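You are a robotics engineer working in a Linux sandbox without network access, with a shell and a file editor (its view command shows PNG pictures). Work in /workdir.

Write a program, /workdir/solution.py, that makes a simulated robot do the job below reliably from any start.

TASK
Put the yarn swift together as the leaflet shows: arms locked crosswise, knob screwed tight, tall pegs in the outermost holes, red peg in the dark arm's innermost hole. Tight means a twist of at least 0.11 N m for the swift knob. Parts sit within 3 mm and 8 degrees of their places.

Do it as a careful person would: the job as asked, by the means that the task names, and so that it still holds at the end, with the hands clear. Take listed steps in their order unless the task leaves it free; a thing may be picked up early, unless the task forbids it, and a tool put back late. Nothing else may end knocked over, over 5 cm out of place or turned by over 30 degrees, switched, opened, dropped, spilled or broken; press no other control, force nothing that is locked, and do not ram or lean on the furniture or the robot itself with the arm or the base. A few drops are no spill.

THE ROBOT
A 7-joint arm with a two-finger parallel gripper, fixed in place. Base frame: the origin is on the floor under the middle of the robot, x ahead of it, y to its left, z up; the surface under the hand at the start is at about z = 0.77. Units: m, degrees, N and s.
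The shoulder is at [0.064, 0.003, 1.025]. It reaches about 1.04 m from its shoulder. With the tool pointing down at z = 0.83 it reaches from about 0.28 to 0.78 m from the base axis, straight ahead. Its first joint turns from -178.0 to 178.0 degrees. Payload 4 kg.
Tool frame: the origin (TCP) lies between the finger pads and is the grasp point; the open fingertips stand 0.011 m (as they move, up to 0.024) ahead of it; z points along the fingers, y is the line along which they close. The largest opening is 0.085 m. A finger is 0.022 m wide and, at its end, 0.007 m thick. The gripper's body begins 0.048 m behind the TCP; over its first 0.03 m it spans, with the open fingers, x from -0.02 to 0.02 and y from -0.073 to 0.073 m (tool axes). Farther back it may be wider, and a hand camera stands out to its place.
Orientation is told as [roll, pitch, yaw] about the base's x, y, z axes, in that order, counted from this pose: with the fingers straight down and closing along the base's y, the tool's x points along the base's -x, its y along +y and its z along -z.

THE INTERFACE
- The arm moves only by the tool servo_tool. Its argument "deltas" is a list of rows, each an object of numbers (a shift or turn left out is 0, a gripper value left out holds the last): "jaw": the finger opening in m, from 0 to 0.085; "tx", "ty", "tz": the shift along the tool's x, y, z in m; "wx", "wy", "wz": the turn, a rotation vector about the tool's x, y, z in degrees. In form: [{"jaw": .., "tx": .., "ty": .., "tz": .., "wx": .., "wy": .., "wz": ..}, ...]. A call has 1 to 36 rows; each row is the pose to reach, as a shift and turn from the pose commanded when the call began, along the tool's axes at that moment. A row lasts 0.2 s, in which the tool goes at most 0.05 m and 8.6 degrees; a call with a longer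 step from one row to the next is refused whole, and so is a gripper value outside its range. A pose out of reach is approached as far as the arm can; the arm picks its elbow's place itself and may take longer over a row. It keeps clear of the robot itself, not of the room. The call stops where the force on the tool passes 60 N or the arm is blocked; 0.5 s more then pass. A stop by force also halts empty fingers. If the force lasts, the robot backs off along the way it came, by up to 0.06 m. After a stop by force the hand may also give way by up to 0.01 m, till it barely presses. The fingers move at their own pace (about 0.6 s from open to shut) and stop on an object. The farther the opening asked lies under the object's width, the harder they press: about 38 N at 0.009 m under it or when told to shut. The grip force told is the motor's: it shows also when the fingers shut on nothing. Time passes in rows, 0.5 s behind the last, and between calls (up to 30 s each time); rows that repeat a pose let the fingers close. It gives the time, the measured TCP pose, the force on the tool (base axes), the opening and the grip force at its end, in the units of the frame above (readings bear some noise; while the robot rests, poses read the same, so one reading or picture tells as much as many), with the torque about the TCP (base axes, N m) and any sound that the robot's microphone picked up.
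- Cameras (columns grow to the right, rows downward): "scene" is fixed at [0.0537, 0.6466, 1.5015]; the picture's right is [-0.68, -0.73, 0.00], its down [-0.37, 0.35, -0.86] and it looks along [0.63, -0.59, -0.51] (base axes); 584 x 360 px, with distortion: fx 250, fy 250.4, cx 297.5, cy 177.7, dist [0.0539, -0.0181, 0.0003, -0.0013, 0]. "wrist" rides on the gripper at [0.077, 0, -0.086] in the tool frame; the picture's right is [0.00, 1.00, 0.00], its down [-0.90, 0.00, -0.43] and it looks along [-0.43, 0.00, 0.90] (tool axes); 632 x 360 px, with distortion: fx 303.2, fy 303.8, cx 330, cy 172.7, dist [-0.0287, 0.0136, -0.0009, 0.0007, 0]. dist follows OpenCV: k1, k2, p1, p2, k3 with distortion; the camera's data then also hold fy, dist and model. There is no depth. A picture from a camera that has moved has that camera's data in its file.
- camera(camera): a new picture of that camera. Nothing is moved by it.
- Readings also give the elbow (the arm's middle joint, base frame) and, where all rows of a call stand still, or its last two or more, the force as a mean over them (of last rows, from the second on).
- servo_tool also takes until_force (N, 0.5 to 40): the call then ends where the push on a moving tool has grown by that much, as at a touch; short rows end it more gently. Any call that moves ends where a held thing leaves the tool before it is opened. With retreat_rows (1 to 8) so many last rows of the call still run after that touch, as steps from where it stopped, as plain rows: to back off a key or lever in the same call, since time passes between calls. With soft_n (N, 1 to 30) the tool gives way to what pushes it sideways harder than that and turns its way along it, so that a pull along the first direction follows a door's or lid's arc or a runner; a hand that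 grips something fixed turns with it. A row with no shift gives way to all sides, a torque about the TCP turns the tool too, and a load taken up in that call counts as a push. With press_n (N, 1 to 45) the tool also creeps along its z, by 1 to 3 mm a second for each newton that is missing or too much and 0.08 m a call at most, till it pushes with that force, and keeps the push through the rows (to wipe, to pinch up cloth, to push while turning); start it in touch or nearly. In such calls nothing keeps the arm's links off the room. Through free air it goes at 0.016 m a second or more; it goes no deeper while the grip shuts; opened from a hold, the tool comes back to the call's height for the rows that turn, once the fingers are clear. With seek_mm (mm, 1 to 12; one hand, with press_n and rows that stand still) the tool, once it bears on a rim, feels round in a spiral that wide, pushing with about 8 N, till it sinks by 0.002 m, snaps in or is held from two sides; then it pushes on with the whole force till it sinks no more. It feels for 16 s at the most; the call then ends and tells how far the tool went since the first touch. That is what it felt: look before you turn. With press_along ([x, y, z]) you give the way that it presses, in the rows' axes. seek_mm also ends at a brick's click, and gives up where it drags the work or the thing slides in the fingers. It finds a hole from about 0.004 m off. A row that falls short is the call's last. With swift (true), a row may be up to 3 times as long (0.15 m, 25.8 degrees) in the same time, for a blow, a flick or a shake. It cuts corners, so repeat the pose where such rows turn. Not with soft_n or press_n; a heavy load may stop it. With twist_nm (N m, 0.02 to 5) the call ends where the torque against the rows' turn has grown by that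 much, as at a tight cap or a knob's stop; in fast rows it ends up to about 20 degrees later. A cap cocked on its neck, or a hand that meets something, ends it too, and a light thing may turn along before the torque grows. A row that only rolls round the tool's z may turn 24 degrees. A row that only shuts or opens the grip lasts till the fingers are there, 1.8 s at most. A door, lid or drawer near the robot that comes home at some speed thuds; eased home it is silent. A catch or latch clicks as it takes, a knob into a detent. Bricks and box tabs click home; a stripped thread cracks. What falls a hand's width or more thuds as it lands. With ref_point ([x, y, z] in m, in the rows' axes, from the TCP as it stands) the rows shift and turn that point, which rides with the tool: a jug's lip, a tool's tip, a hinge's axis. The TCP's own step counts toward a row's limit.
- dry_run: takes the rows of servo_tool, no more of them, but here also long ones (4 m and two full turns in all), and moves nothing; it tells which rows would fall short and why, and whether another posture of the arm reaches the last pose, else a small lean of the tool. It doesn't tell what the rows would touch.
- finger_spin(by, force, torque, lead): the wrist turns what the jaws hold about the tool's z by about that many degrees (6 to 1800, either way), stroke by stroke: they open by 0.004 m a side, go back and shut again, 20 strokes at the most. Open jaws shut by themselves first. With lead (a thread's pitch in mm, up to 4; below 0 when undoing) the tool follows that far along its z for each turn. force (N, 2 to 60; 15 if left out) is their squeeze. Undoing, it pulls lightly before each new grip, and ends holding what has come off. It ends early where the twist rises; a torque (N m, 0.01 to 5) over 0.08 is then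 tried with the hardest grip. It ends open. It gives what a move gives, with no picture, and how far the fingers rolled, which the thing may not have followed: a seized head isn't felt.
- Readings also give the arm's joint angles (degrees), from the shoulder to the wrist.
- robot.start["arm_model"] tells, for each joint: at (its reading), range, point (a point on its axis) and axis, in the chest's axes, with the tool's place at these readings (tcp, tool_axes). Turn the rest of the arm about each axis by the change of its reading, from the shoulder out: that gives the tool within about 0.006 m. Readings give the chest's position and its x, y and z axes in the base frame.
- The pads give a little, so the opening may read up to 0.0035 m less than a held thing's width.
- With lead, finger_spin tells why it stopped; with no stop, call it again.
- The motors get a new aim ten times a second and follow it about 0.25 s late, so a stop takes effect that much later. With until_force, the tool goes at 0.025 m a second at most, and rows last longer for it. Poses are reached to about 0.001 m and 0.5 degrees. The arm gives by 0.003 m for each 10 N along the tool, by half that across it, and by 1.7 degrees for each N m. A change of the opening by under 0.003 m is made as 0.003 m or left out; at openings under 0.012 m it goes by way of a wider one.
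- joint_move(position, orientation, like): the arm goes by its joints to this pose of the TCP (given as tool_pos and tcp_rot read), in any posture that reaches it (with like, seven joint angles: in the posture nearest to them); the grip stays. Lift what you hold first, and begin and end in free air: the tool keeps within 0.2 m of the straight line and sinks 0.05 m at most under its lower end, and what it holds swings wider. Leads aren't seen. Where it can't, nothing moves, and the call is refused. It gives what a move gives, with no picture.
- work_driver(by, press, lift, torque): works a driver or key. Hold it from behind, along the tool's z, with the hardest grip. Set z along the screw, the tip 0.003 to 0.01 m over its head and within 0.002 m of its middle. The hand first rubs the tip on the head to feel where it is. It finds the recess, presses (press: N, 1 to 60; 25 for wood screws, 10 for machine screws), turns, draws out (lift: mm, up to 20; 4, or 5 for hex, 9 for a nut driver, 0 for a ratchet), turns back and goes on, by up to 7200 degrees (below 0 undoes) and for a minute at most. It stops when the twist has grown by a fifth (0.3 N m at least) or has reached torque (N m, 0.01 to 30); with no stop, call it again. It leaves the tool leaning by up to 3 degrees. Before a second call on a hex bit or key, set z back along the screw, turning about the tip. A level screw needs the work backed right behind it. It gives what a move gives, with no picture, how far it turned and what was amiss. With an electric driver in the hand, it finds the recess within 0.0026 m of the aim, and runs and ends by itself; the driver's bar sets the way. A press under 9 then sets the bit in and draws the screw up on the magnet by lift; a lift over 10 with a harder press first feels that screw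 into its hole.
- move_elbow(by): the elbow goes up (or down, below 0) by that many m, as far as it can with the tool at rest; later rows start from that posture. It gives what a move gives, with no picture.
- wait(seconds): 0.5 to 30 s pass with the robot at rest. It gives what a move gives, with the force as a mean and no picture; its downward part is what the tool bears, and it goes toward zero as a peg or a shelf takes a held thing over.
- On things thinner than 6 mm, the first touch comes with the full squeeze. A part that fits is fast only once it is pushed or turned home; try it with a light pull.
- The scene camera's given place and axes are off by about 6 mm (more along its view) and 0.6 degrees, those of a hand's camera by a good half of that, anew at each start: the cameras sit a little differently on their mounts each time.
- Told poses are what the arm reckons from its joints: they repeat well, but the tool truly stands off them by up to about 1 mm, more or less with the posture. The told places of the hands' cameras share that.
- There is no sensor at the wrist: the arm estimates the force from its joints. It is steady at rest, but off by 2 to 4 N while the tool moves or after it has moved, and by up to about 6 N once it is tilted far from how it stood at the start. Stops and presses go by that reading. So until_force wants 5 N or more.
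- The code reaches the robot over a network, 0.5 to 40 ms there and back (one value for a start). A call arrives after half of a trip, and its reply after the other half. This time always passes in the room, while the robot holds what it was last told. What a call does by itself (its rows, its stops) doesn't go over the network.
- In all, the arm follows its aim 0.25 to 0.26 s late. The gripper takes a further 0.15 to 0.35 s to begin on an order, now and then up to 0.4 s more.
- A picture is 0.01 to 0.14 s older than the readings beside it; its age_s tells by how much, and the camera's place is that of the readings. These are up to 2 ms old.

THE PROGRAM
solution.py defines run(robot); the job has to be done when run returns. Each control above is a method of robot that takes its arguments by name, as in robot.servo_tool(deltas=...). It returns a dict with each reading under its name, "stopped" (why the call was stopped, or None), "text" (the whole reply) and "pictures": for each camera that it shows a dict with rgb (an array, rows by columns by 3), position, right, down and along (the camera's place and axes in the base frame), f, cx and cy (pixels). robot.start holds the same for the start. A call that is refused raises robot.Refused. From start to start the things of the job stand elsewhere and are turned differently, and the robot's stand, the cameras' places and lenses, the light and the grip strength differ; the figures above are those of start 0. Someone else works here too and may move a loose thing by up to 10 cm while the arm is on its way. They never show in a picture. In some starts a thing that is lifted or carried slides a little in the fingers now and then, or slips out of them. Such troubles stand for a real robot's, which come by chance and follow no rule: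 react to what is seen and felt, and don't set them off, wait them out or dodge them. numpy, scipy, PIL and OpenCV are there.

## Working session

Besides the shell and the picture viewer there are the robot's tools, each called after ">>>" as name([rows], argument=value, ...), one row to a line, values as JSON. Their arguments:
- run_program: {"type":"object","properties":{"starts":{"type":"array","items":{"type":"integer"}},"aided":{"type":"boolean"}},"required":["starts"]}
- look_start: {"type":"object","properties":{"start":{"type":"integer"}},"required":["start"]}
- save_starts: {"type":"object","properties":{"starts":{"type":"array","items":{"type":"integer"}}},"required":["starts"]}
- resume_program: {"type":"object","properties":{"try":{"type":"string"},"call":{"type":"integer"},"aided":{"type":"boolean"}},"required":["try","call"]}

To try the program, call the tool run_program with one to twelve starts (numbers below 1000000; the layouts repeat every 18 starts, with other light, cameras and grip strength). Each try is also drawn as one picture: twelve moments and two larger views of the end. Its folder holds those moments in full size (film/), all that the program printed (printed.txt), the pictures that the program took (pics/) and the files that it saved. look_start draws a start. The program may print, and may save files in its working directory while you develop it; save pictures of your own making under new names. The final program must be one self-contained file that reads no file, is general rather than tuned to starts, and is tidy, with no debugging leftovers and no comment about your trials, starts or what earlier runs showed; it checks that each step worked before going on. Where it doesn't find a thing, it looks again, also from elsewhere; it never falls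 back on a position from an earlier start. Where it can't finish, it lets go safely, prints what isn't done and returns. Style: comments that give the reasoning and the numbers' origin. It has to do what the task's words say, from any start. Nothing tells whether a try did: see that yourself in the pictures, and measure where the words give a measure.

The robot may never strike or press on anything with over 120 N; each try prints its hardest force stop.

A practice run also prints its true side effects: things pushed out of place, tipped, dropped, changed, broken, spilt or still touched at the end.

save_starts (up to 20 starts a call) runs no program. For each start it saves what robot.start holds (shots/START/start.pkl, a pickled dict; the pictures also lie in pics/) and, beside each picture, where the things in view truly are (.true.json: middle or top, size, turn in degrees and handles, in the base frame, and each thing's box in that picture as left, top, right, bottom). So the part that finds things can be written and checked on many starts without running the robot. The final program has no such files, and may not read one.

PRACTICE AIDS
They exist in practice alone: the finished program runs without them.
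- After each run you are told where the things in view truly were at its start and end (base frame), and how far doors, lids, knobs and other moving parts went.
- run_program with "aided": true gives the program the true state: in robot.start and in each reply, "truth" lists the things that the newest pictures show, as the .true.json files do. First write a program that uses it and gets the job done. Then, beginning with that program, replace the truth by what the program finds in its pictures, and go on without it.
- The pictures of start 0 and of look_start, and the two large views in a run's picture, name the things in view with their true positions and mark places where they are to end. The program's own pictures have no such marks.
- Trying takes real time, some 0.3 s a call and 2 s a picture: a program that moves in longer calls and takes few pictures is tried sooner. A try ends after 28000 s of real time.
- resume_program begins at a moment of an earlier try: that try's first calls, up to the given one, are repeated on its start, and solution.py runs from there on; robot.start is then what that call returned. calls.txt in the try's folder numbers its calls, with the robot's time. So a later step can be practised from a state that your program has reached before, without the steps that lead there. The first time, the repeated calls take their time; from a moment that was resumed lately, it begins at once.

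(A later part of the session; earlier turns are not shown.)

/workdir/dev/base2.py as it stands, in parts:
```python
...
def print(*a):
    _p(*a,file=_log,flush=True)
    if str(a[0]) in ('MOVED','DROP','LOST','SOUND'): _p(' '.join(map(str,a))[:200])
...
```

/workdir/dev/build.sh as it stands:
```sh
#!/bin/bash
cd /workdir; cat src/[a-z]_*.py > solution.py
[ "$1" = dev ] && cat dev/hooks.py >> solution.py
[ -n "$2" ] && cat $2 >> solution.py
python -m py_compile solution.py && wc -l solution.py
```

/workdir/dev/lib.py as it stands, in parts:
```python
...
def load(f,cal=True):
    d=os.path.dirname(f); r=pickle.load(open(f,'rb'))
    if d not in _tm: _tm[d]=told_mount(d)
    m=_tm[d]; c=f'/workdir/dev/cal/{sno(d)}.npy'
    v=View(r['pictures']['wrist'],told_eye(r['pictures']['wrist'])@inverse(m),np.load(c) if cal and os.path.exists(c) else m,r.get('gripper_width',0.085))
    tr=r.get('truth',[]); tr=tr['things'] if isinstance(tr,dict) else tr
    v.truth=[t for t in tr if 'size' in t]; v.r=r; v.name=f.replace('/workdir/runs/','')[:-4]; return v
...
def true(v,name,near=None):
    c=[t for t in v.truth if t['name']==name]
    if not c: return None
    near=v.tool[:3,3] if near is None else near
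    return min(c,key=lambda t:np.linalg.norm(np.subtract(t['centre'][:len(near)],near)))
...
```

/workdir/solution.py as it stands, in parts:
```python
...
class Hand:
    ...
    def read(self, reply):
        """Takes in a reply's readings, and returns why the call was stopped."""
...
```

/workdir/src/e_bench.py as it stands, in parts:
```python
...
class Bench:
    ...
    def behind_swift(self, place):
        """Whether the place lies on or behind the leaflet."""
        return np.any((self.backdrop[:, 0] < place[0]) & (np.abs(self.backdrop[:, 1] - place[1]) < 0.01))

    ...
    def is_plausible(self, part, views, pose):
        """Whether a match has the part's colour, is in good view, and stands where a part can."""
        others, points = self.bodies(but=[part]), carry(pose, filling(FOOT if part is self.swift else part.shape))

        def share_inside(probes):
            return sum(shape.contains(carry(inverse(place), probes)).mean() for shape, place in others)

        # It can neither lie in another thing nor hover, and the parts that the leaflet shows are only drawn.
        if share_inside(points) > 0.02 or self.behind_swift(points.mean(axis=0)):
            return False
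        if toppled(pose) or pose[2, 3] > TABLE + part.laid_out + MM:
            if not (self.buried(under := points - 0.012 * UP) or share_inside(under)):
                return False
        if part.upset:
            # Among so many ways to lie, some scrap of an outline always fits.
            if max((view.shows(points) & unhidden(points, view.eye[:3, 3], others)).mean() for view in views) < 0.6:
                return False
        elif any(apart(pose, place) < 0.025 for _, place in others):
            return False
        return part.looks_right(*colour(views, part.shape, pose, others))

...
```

```bash
cd /workdir; ls shots | head -50; python - <<'E'
import json,glob,os
for s in range(18):
    fs=sorted(glob.glob(f'shots/{s}/**/*.true.json',recursive=True))
    if not fs: print(s,'none'); continue
    things={}
    for f in fs:
        d=json.load(open(f))
        L=d if isinstance(d,list) else d.get('things',d)
        if s==0 and f==fs[0]: print(json.dumps(d)[:1500])
        break
E
```

```text
0
1
10
11
12
13
14
15
16
17
2
3
4
5
6
7
8
9
{"time_s": 0.0, "things": [{"name": "swift foot", "centre": [0.438, -0.022, 0.823], "size": [0.154, 0.154, 0.105], "yaw": -76.0, "tilt": 0, "foot_top_z": [0.77, 0.875], "box": [330, 219, 370, 255]}, {"name": "brass bearing disc", "centre": [0.521, 0.398, 0.802], "size": [0.052, 0.049, 0.012], "yaw": -85.0, "tilt": 0, "foot_top_z": [0.796, 0.808], "box": [240, 278, 257, 295]}, {"name": "light swift arm", "centre": [0.672, -0.38, 0.799], "size": [0.46, 0.032, 0.018], "yaw": -1.0, "tilt": 0, "foot_top_z": [0.79, 0.808], "box": [320, 162, 395, 200]}, {"name": "dark swift arm", "centre": [0.674, -0.314, 0.799], "size": [0.46, 0.032, 0.018], "yaw": -1.0, "tilt": 0, "foot_top_z": [0.79, 0.808], "box": [318, 166, 389, 207]}, {"name":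 "white collar", "centre": [0.528, 0.31, 0.801], "size": [0.052, 0.049, 0.01], "yaw": -85.0, "tilt": 0, "foot_top_z": [0.796, 0.806], "box": [262, 262, 277, 277]}, {"name": "tall swift peg", "centre": [0.376, 0.417, 0.842], "size": [0.016, 0.016, 0.125], "yaw": -85.0, "tilt": 0, "foot_top_z": [0.779, 0.904], "box": [268, 301, 276, 330]}, {"name": "tall swift peg", "centre": [0.38, 0.368, 0.842], "size": [0.016, 0.016, 0.125], "yaw": -85.0, "tilt": 0, "foot_top_z": [0.779, 0.904], "box": [282, 287, 289, 316]}, {"name": "tall swift peg", "centre": [0.384, 0.318, 0.842], "size": [0.016, 0.016, 0.125], "yaw": -85.0, "tilt": 0, "foot_top_z": [0.779, 0.904], "box": [295, 275, 301, 303]}, {"name": "tall swift peg", "centre": [0.388, 0.268, 0.842], "size": [0.016
```

```bash
cd /workdir; python - <<'E'
import json,glob,os
import numpy as np
for s in range(18):
    T=[]
    for f in sorted(glob.glob(f'shots/{s}/**/*.true.json',recursive=True)):
        for t in json.load(open(f))['things']:
            if not any(t['name']==u['name'] and np.allclose(t.get('centre',[0,0,0]),u.get('centre',[0,0,0])) for u in T): T.append(t)
    foot=[t for t in T if t['name']=='swift foot'][0]['centre']
    out=[]
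    for t in T:
        c=t.get('centre')
        if c is None: continue
        d=np.array(c[:2])-foot[:2]
        if d[0]>0.12 and abs(d[1])<0.42:
            out.append(f"{t['name'][:14]}({d[0]:+.2f},{d[1]:+.2f})"+(f" size{t['size']} yaw{t['yaw']}" if 'leaf' in t['name'] else ''))
    print(s,foot[:2],'; '.join(out))
E
```

```text
0 [0.438, -0.022] light swift ar(+0.23,-0.36); dark swift arm(+0.24,-0.29); yarn swift lea(+0.40,+0.02) size[0.42, 0.193, 0.265] yaw-99.0
1 [0.59, 0.051] 
2 [0.458, 0.096] 
3 [0.551, -0.002] 
4 [0.639, 0.046] 
5 [0.644, 0.081] 
6 [0.533, 0.096] checked napkin(+0.29,+0.27)
7 [0.506, 0.003] 
8 [0.494, -0.032] yarn swift lea(+0.35,+0.03) size[0.42, 0.193, 0.265] yaw-98.0
9 [0.44, 0.033] light swift ar(+0.17,-0.35); dark swift arm(+0.17,-0.28); yarn swift lea(+0.36,+0.03) size[0.42, 0.193, 0.265] yaw-80.0
10 [0.527, -0.016] 
11 [0.642, 0.102] 
12 [0.49, -0.067] dark swift arm(+0.13,-0.32)
13 [0.529, 0.188] 
14 [0.513, 0.058] yarn swift lea(+0.31,-0.06) size[0.42, 0.193, 0.265] yaw-83.0
15 [0.525, 0.098] 
16 [0.503, 0.118] checked napkin(+0.27,+0.30); linen tray(+0.29,+0.30)
17 [0.584, 0.156] 
```

```bash
cd /workdir; python - <<'E'
p='src/e_bench.py'
s=open(p).read()
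old='''        # It can neither lie in another thing nor hover, and the parts that the leaflet shows are only drawn.
        if share_inside(points) > 0.02 or self.behind_swift(points.mean(axis=0)):
            return False
'''
new='''        # The leaflet's drawings can pass for small parts; an arm is longer than the leaflet is wide.
        if not part.is_arm and self.behind_swift(points.mean(axis=0)):
            return False
        # It can neither lie in another thing nor hover.
        if share_inside(points) > 0.02:
            return False
'''
assert old in s
open(p,'w').write(s.replace(old,new))
E
dev/build.sh; awk 'length>120' solution.py; cp -r src src_033
```

```text
1401 solution.py
```

>>> run_program(starts=[40,41,42,43,44,45,46,47,48])

```text
start 40: the program ran to its end; ended at 577 s after 233 calls; force stops 0; side effects: none; picture: runs/033_start40/film.png
truly, at the start (base frame, m): swift foot middle [0.639, 0.046, 0.823], turned -161.0 degrees; brass bearing disc middle [0.635, 0.329, 0.802], turned -90.0 degrees; light swift arm middle [0.637, -0.398, 0.799], turned -5.0 degrees; dark swift arm middle [0.644, -0.333, 0.799], turned -5.0 degrees; white collar middle [0.635, 0.241, 0.801], turned -90.0 degrees; tall swift peg middle [0.492, 0.36, 0.842], turned -90.0 degrees; tall swift peg middle [0.492, 0.31, 0.842], turned -90.0 degrees; tall swift peg middle [0.492, 0.26, 0.842], turned -90.0 degrees; tall swift peg middle [0.492, 0.21, 0.842], turned -90.0 degrees; short red peg middle [0.56, 0.345, 0.812], turned -90.0 degrees; swift knob middle [0.56, 0.265, 0.811], turned -90.0 degrees; peg board middle [0.58, 0.285, 0.783], turned -90.0 degrees
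truly, at the end (base frame, m): swift foot middle [0.639, 0.046, 0.823], turned -161.0 degrees; brass bearing disc middle [0.639, 0.046, 0.826], turned -30.0 degrees; light swift arm middle [0.64, 0.046, 0.841], turned 60.0 degrees; dark swift arm middle [0.64, 0.046, 0.841], turned -30.0 degrees; white collar middle [0.639, 0.046, 0.855], turned -90.0 degrees; tall swift peg middle [0.458, 0.151, 0.895], turned -113.0 degrees; tall swift peg middle [0.745, 0.229, 0.895], turned -110.0 degrees; tall swift peg middle [0.536, -0.136, 0.895], turned -10.0 degrees; tall swift peg middle [0.821, -0.059, 0.895], turned -160.0 degrees; short red peg middle [0.562, 0.091, 0.865], turned -154.0 degrees; swift knob middle [0.639, 0.046, 0.877], turned -68.0 degrees; peg board middle [0.58, 0.285, 0.783], turned -90.0 degrees
The swift is put together.

start 41: the program ran to its end; ended at 725 s after 275 calls; force stops 0; side effects: none; picture: runs/033_start41/film.png
truly, at the start (base frame, m): swift foot middle [0.644, 0.081, 0.823], turned -144.0 degrees; brass bearing disc middle [0.625, 0.45, 0.802], turned -84.0 degrees; light swift arm middle [0.743, -0.328, 0.799], turned 14.0 degrees; dark swift arm middle [0.727, -0.264, 0.799], turned 14.0 degrees; white collar middle [0.635, 0.363, 0.801], turned -84.0 degrees; tall swift peg middle [0.48, 0.465, 0.842], turned -84.0 degrees; tall swift peg middle [0.485, 0.415, 0.842], turned -84.0 degrees; tall swift peg middle [0.491, 0.365, 0.842], turned -84.0 degrees; tall swift peg middle [0.497, 0.316, 0.842], turned -84.0 degrees; short red peg middle [0.549, 0.457, 0.812], turned -84.0 degrees; swift knob middle [0.558, 0.378, 0.811], turned -84.0 degrees; peg board middle [0.576, 0.4, 0.783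], turned -84.0 degrees
truly, at the end (base frame, m): swift foot middle [0.644, 0.082, 0.823], turned -148.0 degrees; brass bearing disc middle [0.643, 0.082, 0.826], turned -77.0 degrees; light swift arm middle [0.644, 0.082, 0.841], turned 44.0 degrees; dark swift arm middle [0.644, 0.082, 0.841], turned -46.0 degrees; white collar middle [0.644, 0.082, 0.855], turned -79.0 degrees; tall swift peg middle [0.497, 0.232, 0.895], turned -50.0 degrees; tall swift peg middle [0.794, 0.229, 0.895], turned -161.0 degrees; tall swift peg middle [0.494, -0.065, 0.895], turned -20.0 degrees; tall swift peg middle [0.791, -0.068, 0.895], turned 129.0 degrees; short red peg middle [0.581, 0.146, 0.865], turned -161.0 degrees; swift knob middle [0.644, 0.082, 0.877], turned -109.0 degrees
Setback: the brass disc is no longer where it was.
The swift is put together.

start 42: the program ran to its end; ended at 593 s after 235 calls; force stops 0; side effects: none; picture: runs/033_start42/film.png
truly, at the start (base frame, m): swift foot middle [0.533, 0.096, 0.823], turned -21.0 degrees; brass bearing disc middle [0.584, 0.372, 0.802], turned -91.0 degrees; light swift arm middle [0.599, -0.386, 0.799], turned -7.0 degrees; dark swift arm middle [0.607, -0.32, 0.799], turned -7.0 degrees; white collar middle [0.584, 0.284, 0.801], turned -91.0 degrees; tall swift peg middle [0.442, 0.404, 0.842], turned -91.0 degrees; tall swift peg middle [0.441, 0.354, 0.842], turned -91.0 degrees; tall swift peg middle [0.441, 0.304, 0.842], turned -91.0 degrees; tall swift peg middle [0.44, 0.254, 0.842], turned -91.0 degrees; short red peg middle [0.509, 0.389, 0.812], turned -91.0 degrees; swift knob middle [0.509, 0.309, 0.811], turned -91.0 degrees; peg board middle [0.529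, 0.329, 0.783], turned -91.0 degrees
truly, at the end (base frame, m): swift foot middle [0.532, 0.097, 0.823], turned -23.0 degrees; brass bearing disc middle [0.532, 0.097, 0.826], turned -28.0 degrees; light swift arm middle [0.533, 0.097, 0.841], turned 48.0 degrees; dark swift arm middle [0.532, 0.097, 0.841], turned -41.0 degrees; white collar middle [0.532, 0.097, 0.855], turned -42.0 degrees; tall swift peg middle [0.375, 0.235, 0.895], turned -94.0 degrees; tall swift peg middle [0.672, 0.254, 0.895], turned -72.0 degrees; tall swift peg middle [0.393, -0.06, 0.895], turned -27.0 degrees; tall swift peg middle [0.691, -0.041, 0.895], turned -69.0 degrees; short red peg middle [0.465, 0.156, 0.865], turned -164.0 degrees; swift knob middle [0.532, 0.097, 0.877], turned -61.0 degrees; peg board middle [0.529, 0.328, 0.783], turned -91.0 degrees
The swift is put together.

start 43: the program ran to its end; ended at 620 s after 249 calls; force stops 0; side effects: none; picture: runs/033_start43/film.png
truly, at the start (base frame, m): swift foot middle [0.506, 0.003, 0.823], turned -23.0 degrees; brass bearing disc middle [0.529, 0.378, 0.802], turned -81.0 degrees; light swift arm middle [0.579, -0.393, 0.799], turned 7.0 degrees; dark swift arm middle [0.571, -0.328, 0.799], turned 7.0 degrees; white collar middle [0.543, 0.291, 0.801], turned -81.0 degrees; tall swift peg middle [0.383, 0.387, 0.842], turned -81.0 degrees; tall swift peg middle [0.391, 0.338, 0.842], turned -81.0 degrees; tall swift peg middle [0.398, 0.288, 0.842], turned -81.0 degrees; tall swift peg middle [0.406, 0.239, 0.842], turned -81.0 degrees; short red peg middle [0.453, 0.382, 0.812], turned -81.0 degrees; swift knob middle [0.465, 0.303, 0.811], turned -81.0 degrees; arm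 rest board middle [0.575, -0.36, 0.78], turned -83.0 degrees
truly, at the end (base frame, m): swift foot middle [0.506, 0.003, 0.823], turned -23.0 degrees; brass bearing disc middle [0.506, 0.003, 0.826], turned -32.0 degrees; light swift arm middle [0.506, 0.003, 0.841], turned 48.0 degrees; dark swift arm middle [0.506, 0.003, 0.841], turned -42.0 degrees; white collar middle [0.506, 0.003, 0.855], turned -104.0 degrees; tall swift peg middle [0.349, 0.143, 0.895], turned -104.0 degrees; tall swift peg middle [0.646, 0.16, 0.895], turned -55.0 degrees; tall swift peg middle [0.366, -0.153, 0.895], turned -24.0 degrees; tall swift peg middle [0.663, -0.136, 0.895], turned 56.0 degrees; short red peg middle [0.438, 0.063, 0.865], turned -154.0 degrees; swift knob middle [0.506, 0.003, 0.877], turned -93.0 degrees; peg board middle [0.481, 0.326, 0.783], turned -81.0 degrees
The swift is put together.

start 44: the program ran to its end; ended at 710 s after 273 calls; force stops 0; side effects: none; picture: runs/033_start44/film.png
truly, at the start (base frame, m): swift foot middle [0.494, -0.032, 0.823], turned -128.0 degrees; brass bearing disc middle [0.522, 0.37, 0.802], turned -83.0 degrees; light swift arm middle [0.591, -0.385, 0.799], turned 6.0 degrees; dark swift arm middle [0.584, -0.319, 0.799], turned 6.0 degrees; white collar middle [0.533, 0.283, 0.801], turned -83.0 degrees; tall swift peg middle [0.377, 0.384, 0.842], turned -83.0 degrees; tall swift peg middle [0.383, 0.334, 0.842], turned -83.0 degrees; tall swift peg middle [0.389, 0.284, 0.842], turned -83.0 degrees; tall swift peg middle [0.395, 0.235, 0.842], turned -83.0 degrees; short red peg middle [0.446, 0.377, 0.812], turned -83.0 degrees; swift knob middle [0.456, 0.298, 0.811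], turned -83.0 degrees; peg board middle [0.473, 0.32, 0.783], turned -83.0 degrees; yarn swift leaflet middle [0.841, 0.001, 0.903], turned -98.0 degrees
truly, at the end (base frame, m): swift foot middle [0.494, -0.032, 0.823], turned -133.0 degrees; brass bearing disc middle [0.494, -0.032, 0.826], turned -58.0 degrees; light swift arm middle [0.494, -0.032, 0.841], turned 43.0 degrees; dark swift arm middle [0.494, -0.032, 0.841], turned -47.0 degrees; white collar middle [0.494, -0.032, 0.855], turned -110.0 degrees; tall swift peg middle [0.351, 0.122, 0.895], turned -111.0 degrees; tall swift peg middle [0.648, 0.11, 0.895], turned 58.0 degrees; tall swift peg middle [0.339, -0.174, 0.895], turned -32.0 degrees; tall swift peg middle [0.636, -0.186, 0.895], turned 28.0 degrees; short red peg middle [0.433, 0.034, 0.865], turned -162.0 degrees; swift knob middle [0.494, -0.032, 0.877], turned -121.0 degrees; peg board middle [0.473, 0.32, 0.783], turned -83.0 degrees
Setback: the knob is no longer where it was.
The swift is put together.

start 45: the program ran to its end; ended at 630 s after 246 calls; force stops 0; side effects: none; picture: runs/033_start45/film.png
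truly, at the start (base frame, m): swift foot middle [0.44, 0.033, 0.823], turned -51.0 degrees; brass bearing disc middle [0.485, 0.429, 0.802], turned -90.0 degrees; light swift arm middle [0.61, -0.317, 0.799], turned 4.0 degrees; dark swift arm middle [0.606, -0.251, 0.799], turned 4.0 degrees; white collar middle [0.485, 0.341, 0.801], turned -90.0 degrees; tall swift peg middle [0.342, 0.46, 0.842], turned -90.0 degrees; tall swift peg middle [0.342, 0.41, 0.842], turned -90.0 degrees; tall swift peg middle [0.342, 0.36, 0.842], turned -90.0 degrees; tall swift peg middle [0.342, 0.31, 0.842], turned -90.0 degrees; short red peg middle [0.41, 0.445, 0.812], turned -90.0 degrees; swift knob middle [0.41, 0.365, 0.811], turned -90.0 degrees; peg board middle [0.43, 0.385, 0.783], turned -90.0 degrees; yarn swift leaflet middle [0.803, 0.058, 0.903], turned -80.0 degrees
truly, at the end (base frame, m): swift foot middle [0.44, 0.033, 0.823], turned -57.0 degrees; brass bearing disc middle [0.439, 0.032, 0.826], turned -126.0 degrees; light swift arm middle [0.44, 0.032, 0.841], turned 42.0 degrees; dark swift arm middle [0.44, 0.032, 0.841], turned -48.0 degrees; white collar middle [0.44, 0.032, 0.855], turned -89.0 degrees; tall swift peg middle [0.299, 0.189, 0.895], turned -118.0 degrees; tall swift peg middle [0.596, 0.172, 0.895], turned -33.0 degrees; tall swift peg middle [0.283, -0.108, 0.895], turned -29.0 degrees; tall swift peg middle [0.58, -0.124, 0.895], turned -21.0 degrees; short red peg middle [0.38, 0.099, 0.865], turned -174.0 degrees; swift knob middle [0.44, 0.033, 0.877], turned -108.0 degrees; arm rest board middle [0.608, -0.284, 0.78], turned -86.0 degrees
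The swift is put together.

start 46: the program ran to its end; ended at 601 s after 235 calls; force stops 0; side effects: none; picture: runs/033_start46/film.png
truly, at the start (base frame, m): swift foot middle [0.527, -0.016, 0.823], turned 147.0 degrees; brass bearing disc middle [0.579, 0.376, 0.802], turned -89.0 degrees; light swift arm middle [0.605, -0.402, 0.799], turned 6.0 degrees; dark swift arm middle [0.599, -0.336, 0.799], turned 6.0 degrees; white collar middle [0.581, 0.288, 0.801], turned -89.0 degrees; tall swift peg middle [0.436, 0.405, 0.842], turned -89.0 degrees; tall swift peg middle [0.437, 0.355, 0.842], turned -89.0 degrees; tall swift peg middle [0.438, 0.305, 0.842], turned -89.0 degrees; tall swift peg middle [0.439, 0.255, 0.842], turned -89.0 degrees; short red peg middle [0.504, 0.391, 0.811], turned -89.0 degrees; swift knob middle [0.506, 0.311, 0.811], turned -89.0 degrees; peg board middle [0.525, 0.331, 0.783], turned -89.0 degrees; yarn swift leaflet middle [0.914, 0.002, 0.903], turned -74.0 degrees
truly, at the end (base frame, m): swift foot middle [0.526, -0.016, 0.823], turned 141.0 degrees; light swift arm middle [0.527, -0.016, 0.841], turned 41.0 degrees; dark swift arm middle [0.527, -0.016, 0.841], turned -49.0 degrees; white collar middle [0.526, -0.016, 0.855], turned -88.0 degrees; tall swift peg middle [0.389, 0.142, 0.895], turned -111.0 degrees; tall swift peg middle [0.684, 0.123, 0.895], turned -82.0 degrees; tall swift peg middle [0.369, -0.155, 0.895], turned -40.0 degrees; tall swift peg middle [0.664, -0.174, 0.895], turned -102.0 degrees; short red peg middle [0.468, 0.052, 0.865], turned -173.0 degrees; swift knob middle [0.526, -0.016, 0.877], turned -107.0 degrees
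The swift is put together.

start 47: the program ran to its end; ended at 598 s after 236 calls; force stops 0; side effects: none; picture: runs/033_start47/film.png
truly, at the start (base frame, m): swift foot middle [0.642, 0.102, 0.823], turned -2.0 degrees; brass bearing disc middle [0.63, 0.439, 0.802], turned -88.0 degrees; light swift arm middle [0.638, -0.322, 0.799], turned -13.0 degrees; dark swift arm middle [0.653, -0.258, 0.799], turned -13.0 degrees; white collar middle [0.633, 0.351, 0.801], turned -88.0 degrees; tall swift peg middle [0.485, 0.464, 0.842], turned -88.0 degrees; tall swift peg middle [0.487, 0.415, 0.842], turned -88.0 degrees; tall swift peg middle [0.49, 0.365, 0.842], turned -88.0 degrees; tall swift peg middle [0.492, 0.315, 0.842], turned -88.0 degrees; short red peg middle [0.554, 0.452, 0.811], turned -88.0 degrees; swift knob middle [0.557, 0.372, 0.811], turned -88.0 degrees; peg board middle [0.576, 0.393, 0.783], turned -88.0 degrees
truly, at the end (base frame, m): swift foot middle [0.642, 0.102, 0.823], turned -2.0 degrees; brass bearing disc middle [0.642, 0.102, 0.826], turned -48.0 degrees; light swift arm middle [0.642, 0.102, 0.841], turned 52.0 degrees; dark swift arm middle [0.642, 0.102, 0.841], turned -38.0 degrees; white collar middle [0.641, 0.102, 0.855], turned -76.0 degrees; tall swift peg middle [0.476, 0.232, 0.895], turned -54.0 degrees; tall swift peg middle [0.771, 0.267, 0.895], turned -153.0 degrees; tall swift peg middle [0.512, -0.063, 0.895], turned -20.0 degrees; tall swift peg middle [0.807, -0.027, 0.895], turned 141.0 degrees; short red peg middle [0.571, 0.157, 0.865], turned -161.0 degrees; swift knob middle [0.642, 0.102, 0.877], turned -106.0 degrees
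The swift is put together.

start 48: the program ran to its end; ended at 1482 s after 461 calls; force stops 0; side effects: none; picture: runs/033_start48/film.png
truly, at the start (base frame, m): swift foot middle [0.49, -0.067, 0.823], turned 160.0 degrees; brass bearing disc middle [0.528, 0.343, 0.802], turned -85.0 degrees; light swift arm middle [0.607, -0.448, 0.799], turned -12.0 degrees; dark swift arm middle [0.62, -0.383, 0.799], turned -12.0 degrees; white collar middle [0.536, 0.256, 0.801], turned -85.0 degrees; tall swift peg middle [0.383, 0.362, 0.842], turned -85.0 degrees; tall swift peg middle [0.387, 0.312, 0.842], turned -85.0 degrees; tall swift peg middle [0.391, 0.263, 0.842], turned -85.0 degrees; tall swift peg middle [0.396, 0.213, 0.842], turned -85.0 degrees; short red peg middle [0.452, 0.353, 0.812], turned -85.0 degrees; swift knob middle [0.459, 0.273, 0.811], turned -85.0 degrees; arm rest board middle [0.613, -0.416, 0.78], turned -102.0 degrees; yarn swift leaflet middle [0.876, -0.04, 0.903], turned -86.0 degrees
truly, at the end (base frame, m): swift foot middle [0.49, -0.067, 0.823], turned 160.0 degrees; light swift arm middle [0.491, -0.067, 0.841], turned 45.0 degrees; dark swift arm middle [0.491, -0.067, 0.841], turned -45.0 degrees; white collar middle [0.49, -0.067, 0.855], turned -115.0 degrees; tall swift peg middle [0.638, 0.082, 0.895], turned -73.0 degrees; tall swift peg middle [0.546, 0.018, 0.778], turned -88.0 degrees; tall swift peg middle [0.343, -0.217, 0.895], turned -42.0 degrees; short red peg middle [0.452, 0.353, 0.811], turned -85.0 degrees; swift knob middle [0.49, -0.067, 0.877], turned -98.0 degrees; checked napkin middle [0.769, 0.315, 0.807], its own corners [[0.85, 0.22, 0.783], [0.696, 0.355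, 0.775], [0.808, 0.397, 0.775], [0.83, 0.372, 0.775]], 23% lying open; linen tray middle [0.79, 0.315, 0.781], turned -90.0 degrees; peg board middle [0.477, 0.295, 0.783], turned -85.0 degrees
Setback: the tall peg slipped out of the fingers.
Setback: the tall peg is no longer where it was.
Setback: the tall peg is no longer where it was.
Setback: the tall peg is no longer where it was.
Setback: the tall peg is no longer where it was.
Setback: the tall peg is no longer where it was.
Setback: the tall peg is no longer where it was.
Not done: put the tall peg in place; put the red peg in place.
```

View /workdir/runs/033_start48/film.png

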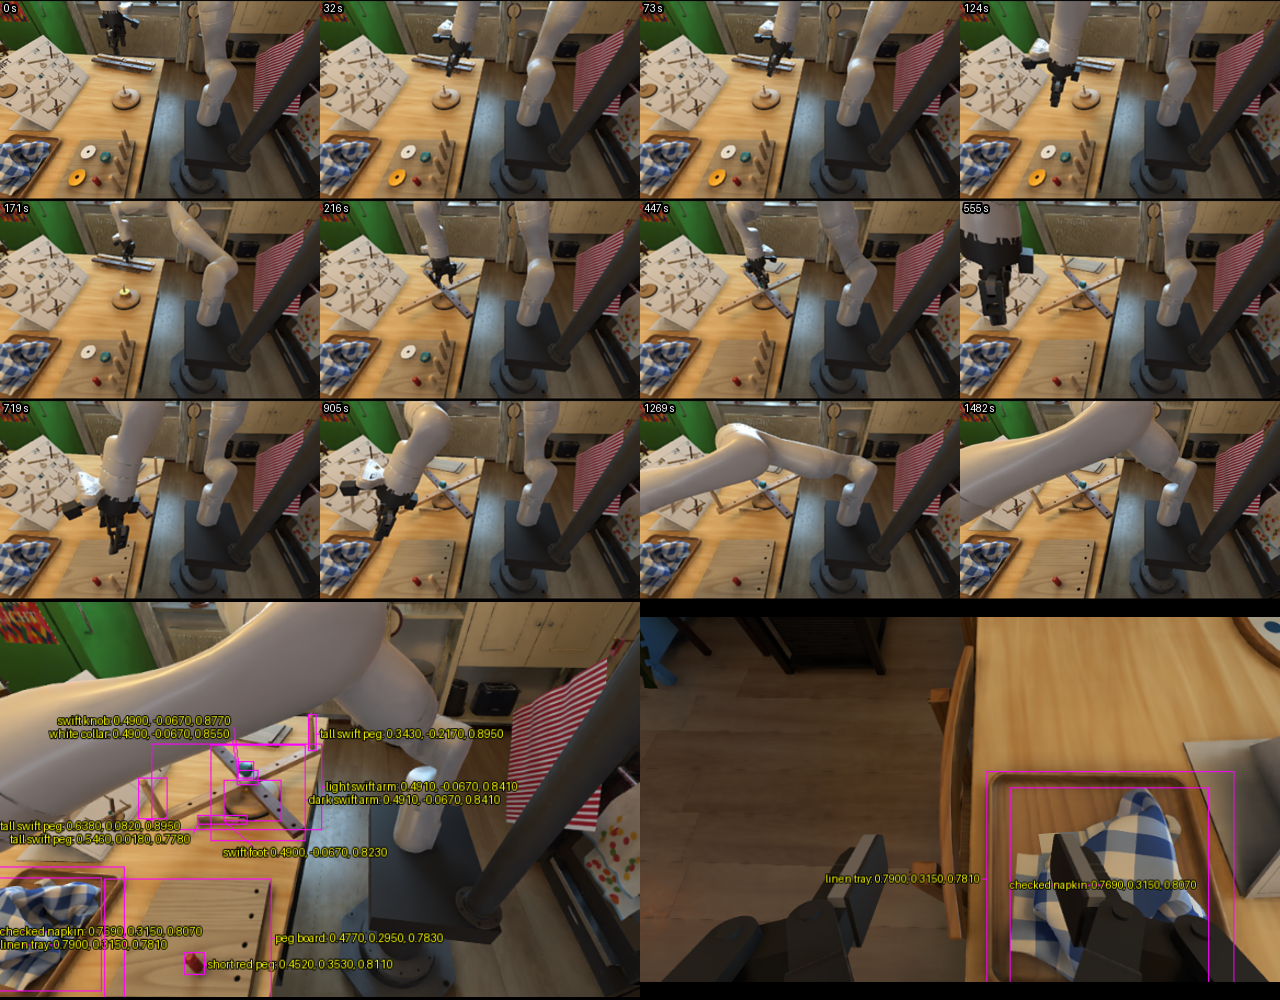

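```bash
cd /workdir; ls runs/033_start48 runs/033_start48/pics | head -150 | tr '\n' ' '; sed -n 185,300p runs/033_start48/calls.txt
```

```text
runs/033_start48: calls.txt film film.png pics printed.txt solution.py  runs/033_start48/pics: 000_scene.json 000_scene.png 000_wrist.json 000_wrist.png 005_wrist.json 005_wrist.png 008_wrist.json 008_wrist.png 010_wrist.json 010_wrist.png 014_wrist.json 014_wrist.png 016_wrist.json 016_wrist.png 019_wrist.json 019_wrist.png 021_wrist.json 021_wrist.png 023_wrist.json 023_wrist.png 026_wrist.json 026_wrist.png 028_wrist.json 028_wrist.png 031_wrist.json 031_wrist.png 035_wrist.json 035_wrist.png 037_wrist.json 037_wrist.png 040_wrist.json 040_wrist.png 044_wrist.json 044_wrist.png 046_wrist.json 046_wrist.png 049_wrist.json 049_wrist.png 052_wrist.json 052_wrist.png 054_wrist.json 054_wrist.png 056_wrist.json 056_wrist.png 060_wrist.json 060_wrist.png 062_wrist.json 062_wrist.png 065_wrist.json 065_wrist.png 069_wrist.json 069_wrist.png 071_wrist.json 071_wrist.png 073_wrist.json 073_wrist.png 076_wrist.json 076_wrist.png 078_wrist.json 078_wrist.png 084_wrist.json 084_wrist.png 086_wrist.json 086_wrist.png 091_wrist.json 091_wrist.png 093_wrist.json 093_wrist.png 096_wrist.json 096_wrist.png 102_wrist.json 102_wrist.png 104_wrist.json 104_wrist.png 106_wrist.json 106_wrist.png 109_wrist.json 109_wrist.png 112_wrist.json 112_wrist.png 114_wrist.json 114_wrist.png 120_wrist.json 120_wrist.png 122_wrist.json 122_wrist.png 124_wrist.json 124_wrist.png 128_wrist.json 128_wrist.png 130_wrist.json 130_wrist.png 132_wrist.json 132_wrist.png 137_wrist.json 137_wrist.png 139_wrist.json 139_wrist.png 143_wrist.json 143_wrist.png 146_wrist.json 146_wrist.png 148_wrist.json 148_wrist.png 152_wrist.json 152_wrist.png 155_wrist.json 155_wrist.png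 169_wrist.json 169_wrist.png 172_wrist.json 172_wrist.png 174_wrist.json 174_wrist.png 176_wrist.json 176_wrist.png 180_wrist.json 180_wrist.png 182_wrist.json 182_wrist.png 187_wrist.json 187_wrist.png 189_wrist.json 189_wrist.png 191_wrist.json 191_wrist.png 194_wrist.json 194_wrist.png 198_wrist.json 198_wrist.png 200_wrist.json 200_wrist.png 205_wrist.json 205_wrist.png 207_wrist.json 207_wrist.png 209_wrist.json 209_wrist.png 212_wrist.json 212_wrist.png 216_wrist.json 185 529.2 s camera
186 533.2 s servo_tool
187 533.2 s camera
188 534.8 s servo_tool
189 536.1 s servo_tool
190 538.9 s servo_tool
191 540.5 s servo_tool
192 541.4 s servo_tool
193 546.1 s servo_tool
194 547.9 s servo_tool
195 547.9 s camera
196 551.5 s servo_tool
197 551.5 s camera
198 555.1 s servo_tool
199 555.1 s camera
200 570.4 s servo_tool
201 571.8 s servo_tool
202 571.8 s camera
203 574.0 s servo_tool
204 574.0 s camera
205 576.1 s servo_tool
206 576.2 s camera
207 590.1 s servo_tool
208 590.1 s camera
209 592.3 s servo_tool
210 592.3 s camera
211 594.5 s servo_tool
212 594.5 s camera
213 599.4 s servo_tool
214 599.5 s camera
215 601.6 s servo_tool
216 601.7 s camera
217 603.8 s servo_tool
218 603.9 s camera
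219 638.4 s servo_tool
220 640.4 s servo_tool
221 640.4 s camera
222 642.4 s servo_tool
223 642.4 s camera
224 644.4 s servo_tool
225 644.4 s camera
226 672.6 s servo_tool
227 676.4 s servo_tool
228 676.4 s camera
229 679.6 s servo_tool
230 679.6 s camera
231 682.8 s servo_tool
232 682.8 s camera
233 686.0 s servo_tool
234 686.0 s camera
235 691.4 s servo_tool
236 694.7 s servo_tool
237 694.7 s camera
238 696.9 s servo_tool
239 696.9 s camera
240 699.1 s servo_tool
241 699.1 s camera
242 719.5 s servo_tool
243 719.5 s camera
244 721.7 s servo_tool
245 721.7 s camera
246 723.9 s servo_tool
247 723.9 s camera
248 758.6 s servo_tool
249 762.4 s servo_tool
250 762.4 s camera
251 764.4 s servo_tool
252 764.4 s camera
253 766.4 s servo_tool
254 766.5 s camera
255 798.4 s servo_tool
256 798.4 s camera
257 800.4 s servo_tool
258 800.5 s camera
259 802.2 s servo_tool
260 802.2 s camera
261 827.7 s servo_tool
262 827.7 s camera
263 831.3 s servo_tool
264 831.4 s camera
265 834.9 s servo_tool
266 835.0 s camera
267 838.5 s servo_tool
268 838.6 s camera
269 842.7 s servo_tool
270 842.8 s camera
271 844.9 s servo_tool
272 845.0 s camera
273 847.1 s servo_tool
274 847.2 s camera
275 867.2 s servo_tool
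276 867.2 s camera
277 869.4 s servo_tool
278 869.4 s camera
279 871.6 s servo_tool
280 871.6 s camera
281 904.8 s servo_tool
282 904.8 s camera
283 906.6 s servo_tool
284 906.6 s camera
285 908.2 s servo_tool
286 908.2 s camera
287 939.1 s servo_tool
288 939.1 s camera
289 943.1 s servo_tool
290 943.1 s camera
291 944.9 s servo_tool
292 946.3 s servo_tool
293 950.9 s servo_tool
294 950.9 s camera
295 953.4 s servo_tool
296 953.5 s camera
297 956.3 s servo_tool
298 956.3 s camera
299 957.9 s servo_tool
300 959.5 s servo_tool
```

```bash
cd /workdir; ls runs/033_start48/pics/*.png | sed 's/.*\///;s/_wrist.png//' | tail -n +78 | tr '\n' ' '; cat dev/show.py | head -40; cat dev/f12.py; cat dev/g9.py
```

```text
238 241 243 245 247 249 251 255 257 259 263 265 267 269 272 274 276 279 281 283 287 289 291 293 296 298 300 302 304 306 309 311 313 315 317 319 322 324 326 328 330 334 337 339 342 345 351 353 355 358 361 363 365 367 369 371 373 375 378 384 386 388 391 393 395 398 400 402 404 406 408 410 415 418 420 423 425 427 429 431 433 435 437 439 442 448 450 452 455 457 459 461 463 465 468 470 472 474 479 481 483 487 489 491 493 495 497 499 501 503 505 import sys,pickle,cv2,numpy as np
def load(f):
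    if f.endswith('pkl'):
        return list(pickle.load(open(f,'rb'))['pictures'].values())[0]['rgb'][:,:,::-1].copy()
    return cv2.imread(f)
import argparse
a=argparse.ArgumentParser(); a.add_argument('files',nargs='+'); a.add_argument('-o',default='dev/v.png'); a.add_argument('-s',type=float,default=1); a.add_argument('-c',type=int,default=2); a.add_argument('-r',action='store_true'); a.add_argument('-g',type=float,default=1); a.add_argument('--crop',type=int,nargs=4)
a=a.parse_args()
ims=[]
for f in a.files:
    im=load(f)
    if a.crop: x0,y0,x1,y1=a.crop; im=im[y0:y1,x0:x1]
    if a.r: im=im[::-1,::-1].copy()
    im=cv2.resize(im,None,fx=a.s,fy=a.s,interpolation=cv2.INTER_CUBIC)
    im=np.clip(im*a.g,0,255).astype(np.uint8)
    cv2.putText(im,'/'.join(f.split('/')[-3:]).replace('runs/','').replace('pics/','')[:-4],(3,12),0,0.45,(0,255,255),1)
    ims.append(im)
H=max(i.shape[0] for i in ims);W=max(i.shape[1] for i in ims)
ims=[np.pad(i,((0,H-i.shape[0]),(0,W-i.shape[1]),(0,0))) for i in ims]
while len(ims)%a.c: ims.append(np.zeros_like(ims[0]))
cv2.imwrite(a.o,np.vstack([np.hstack(ims[i:i+a.c]) for i in range(0,len(ims),a.c)]))
from gset import *
import json
seen=set()
def unaided(run,f):
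    j=json.load(open(f[:-3]+'json')); j['rgb']=cv2.imread(f)[:,:,::-1].copy(); m=frame([0.077,0,-0.086]); m[:3,:3]=np.array([[0,1,0],[-.9,0,-.43],[-.43,0,.9]]).T; u,_,w=np.linalg.svd(m[:3,:3]); m[:3,:3]=u@w
    v=View(j,told_eye(j)@inverse(m),m,0.085); v.name=run+f[-14:-10]; return v
if __name__=='__main__':
  for d in sorted(glob.glob('/workdir/runs/02[0-7]_start*/mount.npy'),key=sno):
    run=d.split('/')[3]
    if sno(d) in seen: continue
    seen.add(sno(d)); L=open(d[:-9]+'log.txt').read().split('\n'); row=f'{run:12}'
    for name in ('light arm','dark arm'):
      for span in ('0.6','0.14'):
        l=next((l for l in L if f'cand {name}' in l and f' {span} ' in l),None)
        if not l: continue
        k=int(re.search(name+r' (\d)',l).group(1)); n=int(re.search(r' p(\d+)\]',l).group(1))
        if span=='0.6': n=13 if k==3 else n
        else: n=int(re.search(r' p(\d+)\]',next(l for l in L if 'cand light arm' in l and ' 0.14 ' in l)).group(1))
        vs=[P(run,i) for i in range(n-k+1,n+1)]; t=next((t for v in vs if (t:=true(v,TN[name]))),None)
        if not t: continue
        pose=frame([*t['centre'][:2],TABLE+REST],t['yaw']); c=colour(vs,PARTS[name].shape,pose)
        row+=f" | {name[0]} {c.sum():.2f} g/r {c[1]/c[0]:.2f} L{support(vs,LIGHT_ARM,fit(vs,LIGHT_ARM,pose,[2,2,0,0,0,1])):.2f} D{support(vs,DARK_ARM,fit(vs,DARK_ARM,pose,[2,2,0,0,0,1])):.2f}"
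    print(row)
from g4 import *
from drops import drops
import sys
def show(run,V,V0,t,spot):
    b,part=bench_of(V,t,V0); b.before_pegs=V0; t0=time.time()
    p=b.locate(part,V,spot)
    print(run,part.name,'z',t['centre'][2],'tilt',t['tilt'],'->',*([np.round((centre(part.shape,p)-t['centre'])*1000,1),f'{tilt(p):.0f} {b.settle(part,V,p)[0]:.2f}'] if p is not None else ['NONE']),f'{time.time()-t0:.0f}s',flush=True)
jobs=[]
def add(run,ns,name,spot=None,t=None):
    V=[P(run,n) for n in ns]; t=t or true(V[0],name) or true(V[1],name); W=wides(run)
    jobs.append((run,V,[P(run,W[1][0]+k) for k in range(3)],t,np.array(spot or t['centre'][:2])))
for ns,spot in (((117,118,119),(.5,.35)),((160,161,162),(.44,.5)),((111,112,113),(.55,.15))):
    add('031_start5',ns,'',spot,{'name':'tall swift peg','centre':[0.536, 0.156, 0.778],'tilt':90})
add('030_start13',(76,77,78),'swift knob'); add('031_start13',(59,60,61),'swift knob'); add('031_start13',(114,115,116),'swift knob')
add('031_start31',(43,44,45),'brass bearing disc'); add('031_start31',(50,51,52),'brass bearing disc')
seen={}
for run,nm,n,spot in drops():
    v=P(run,n); T=[t for t in v.truth if t['name']==NAME[nm] and not (nm=='tall peg' and abs(t['centre'][2]-.8415)<.002) and (run,tuple(t['centre'])) not in seen]
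    if not T: continue
    t=min(T,key=lambda t:np.linalg.norm(t['centre'][:2]-spot)); seen[run,tuple(t['centre'])]=1
    W=wides(run); jobs.append((run,[P(run,n+k) for k in range(3)],[P(run,W[1][0]+k) for k in range(3)],t,spot))
for j in jobs[int(sys.argv[1])::2]: show(*j)
```

```bash
cd /workdir; P=runs/033_start48/pics; python dev/show.py $P/{216,218,220,224,226,228,231,233,235,238,241,243}_wrist.png -s 0.66 -c 3 2>&1 | tail -1; ls $P | grep png | sed -n 68,80p
```

```text
207_wrist.png
209_wrist.png
212_wrist.png
216_wrist.png
218_wrist.png
226_wrist.png
228_wrist.png
231_wrist.png
234_wrist.png
236_wrist.png
238_wrist.png
241_wrist.png
243_wrist.png
```

```bash
cd /workdir; P=runs/033_start48/pics; python dev/show.py $P/{216,218,226,228,231,234,236,238,241,243,245,247}_wrist.png -s 0.66 -c 3 2>&1 | tail -1; cat $P/226_wrist.json
```

```text
{"position": [0.5358, -0.309, 1.2289], "right": [-0.4982, -0.8671, -0.001], "down": [-0.8653, 0.4972, 0.064], "along": [-0.0549, 0.0328, -0.9979], "f": 303.2, "cx": 330.0, "cy": 172.7, "fy": 303.8, "dist": [-0.0287, 0.0136, -0.0009, 0.0007, 0], "model": "radial", "age_s": 0.017}
```

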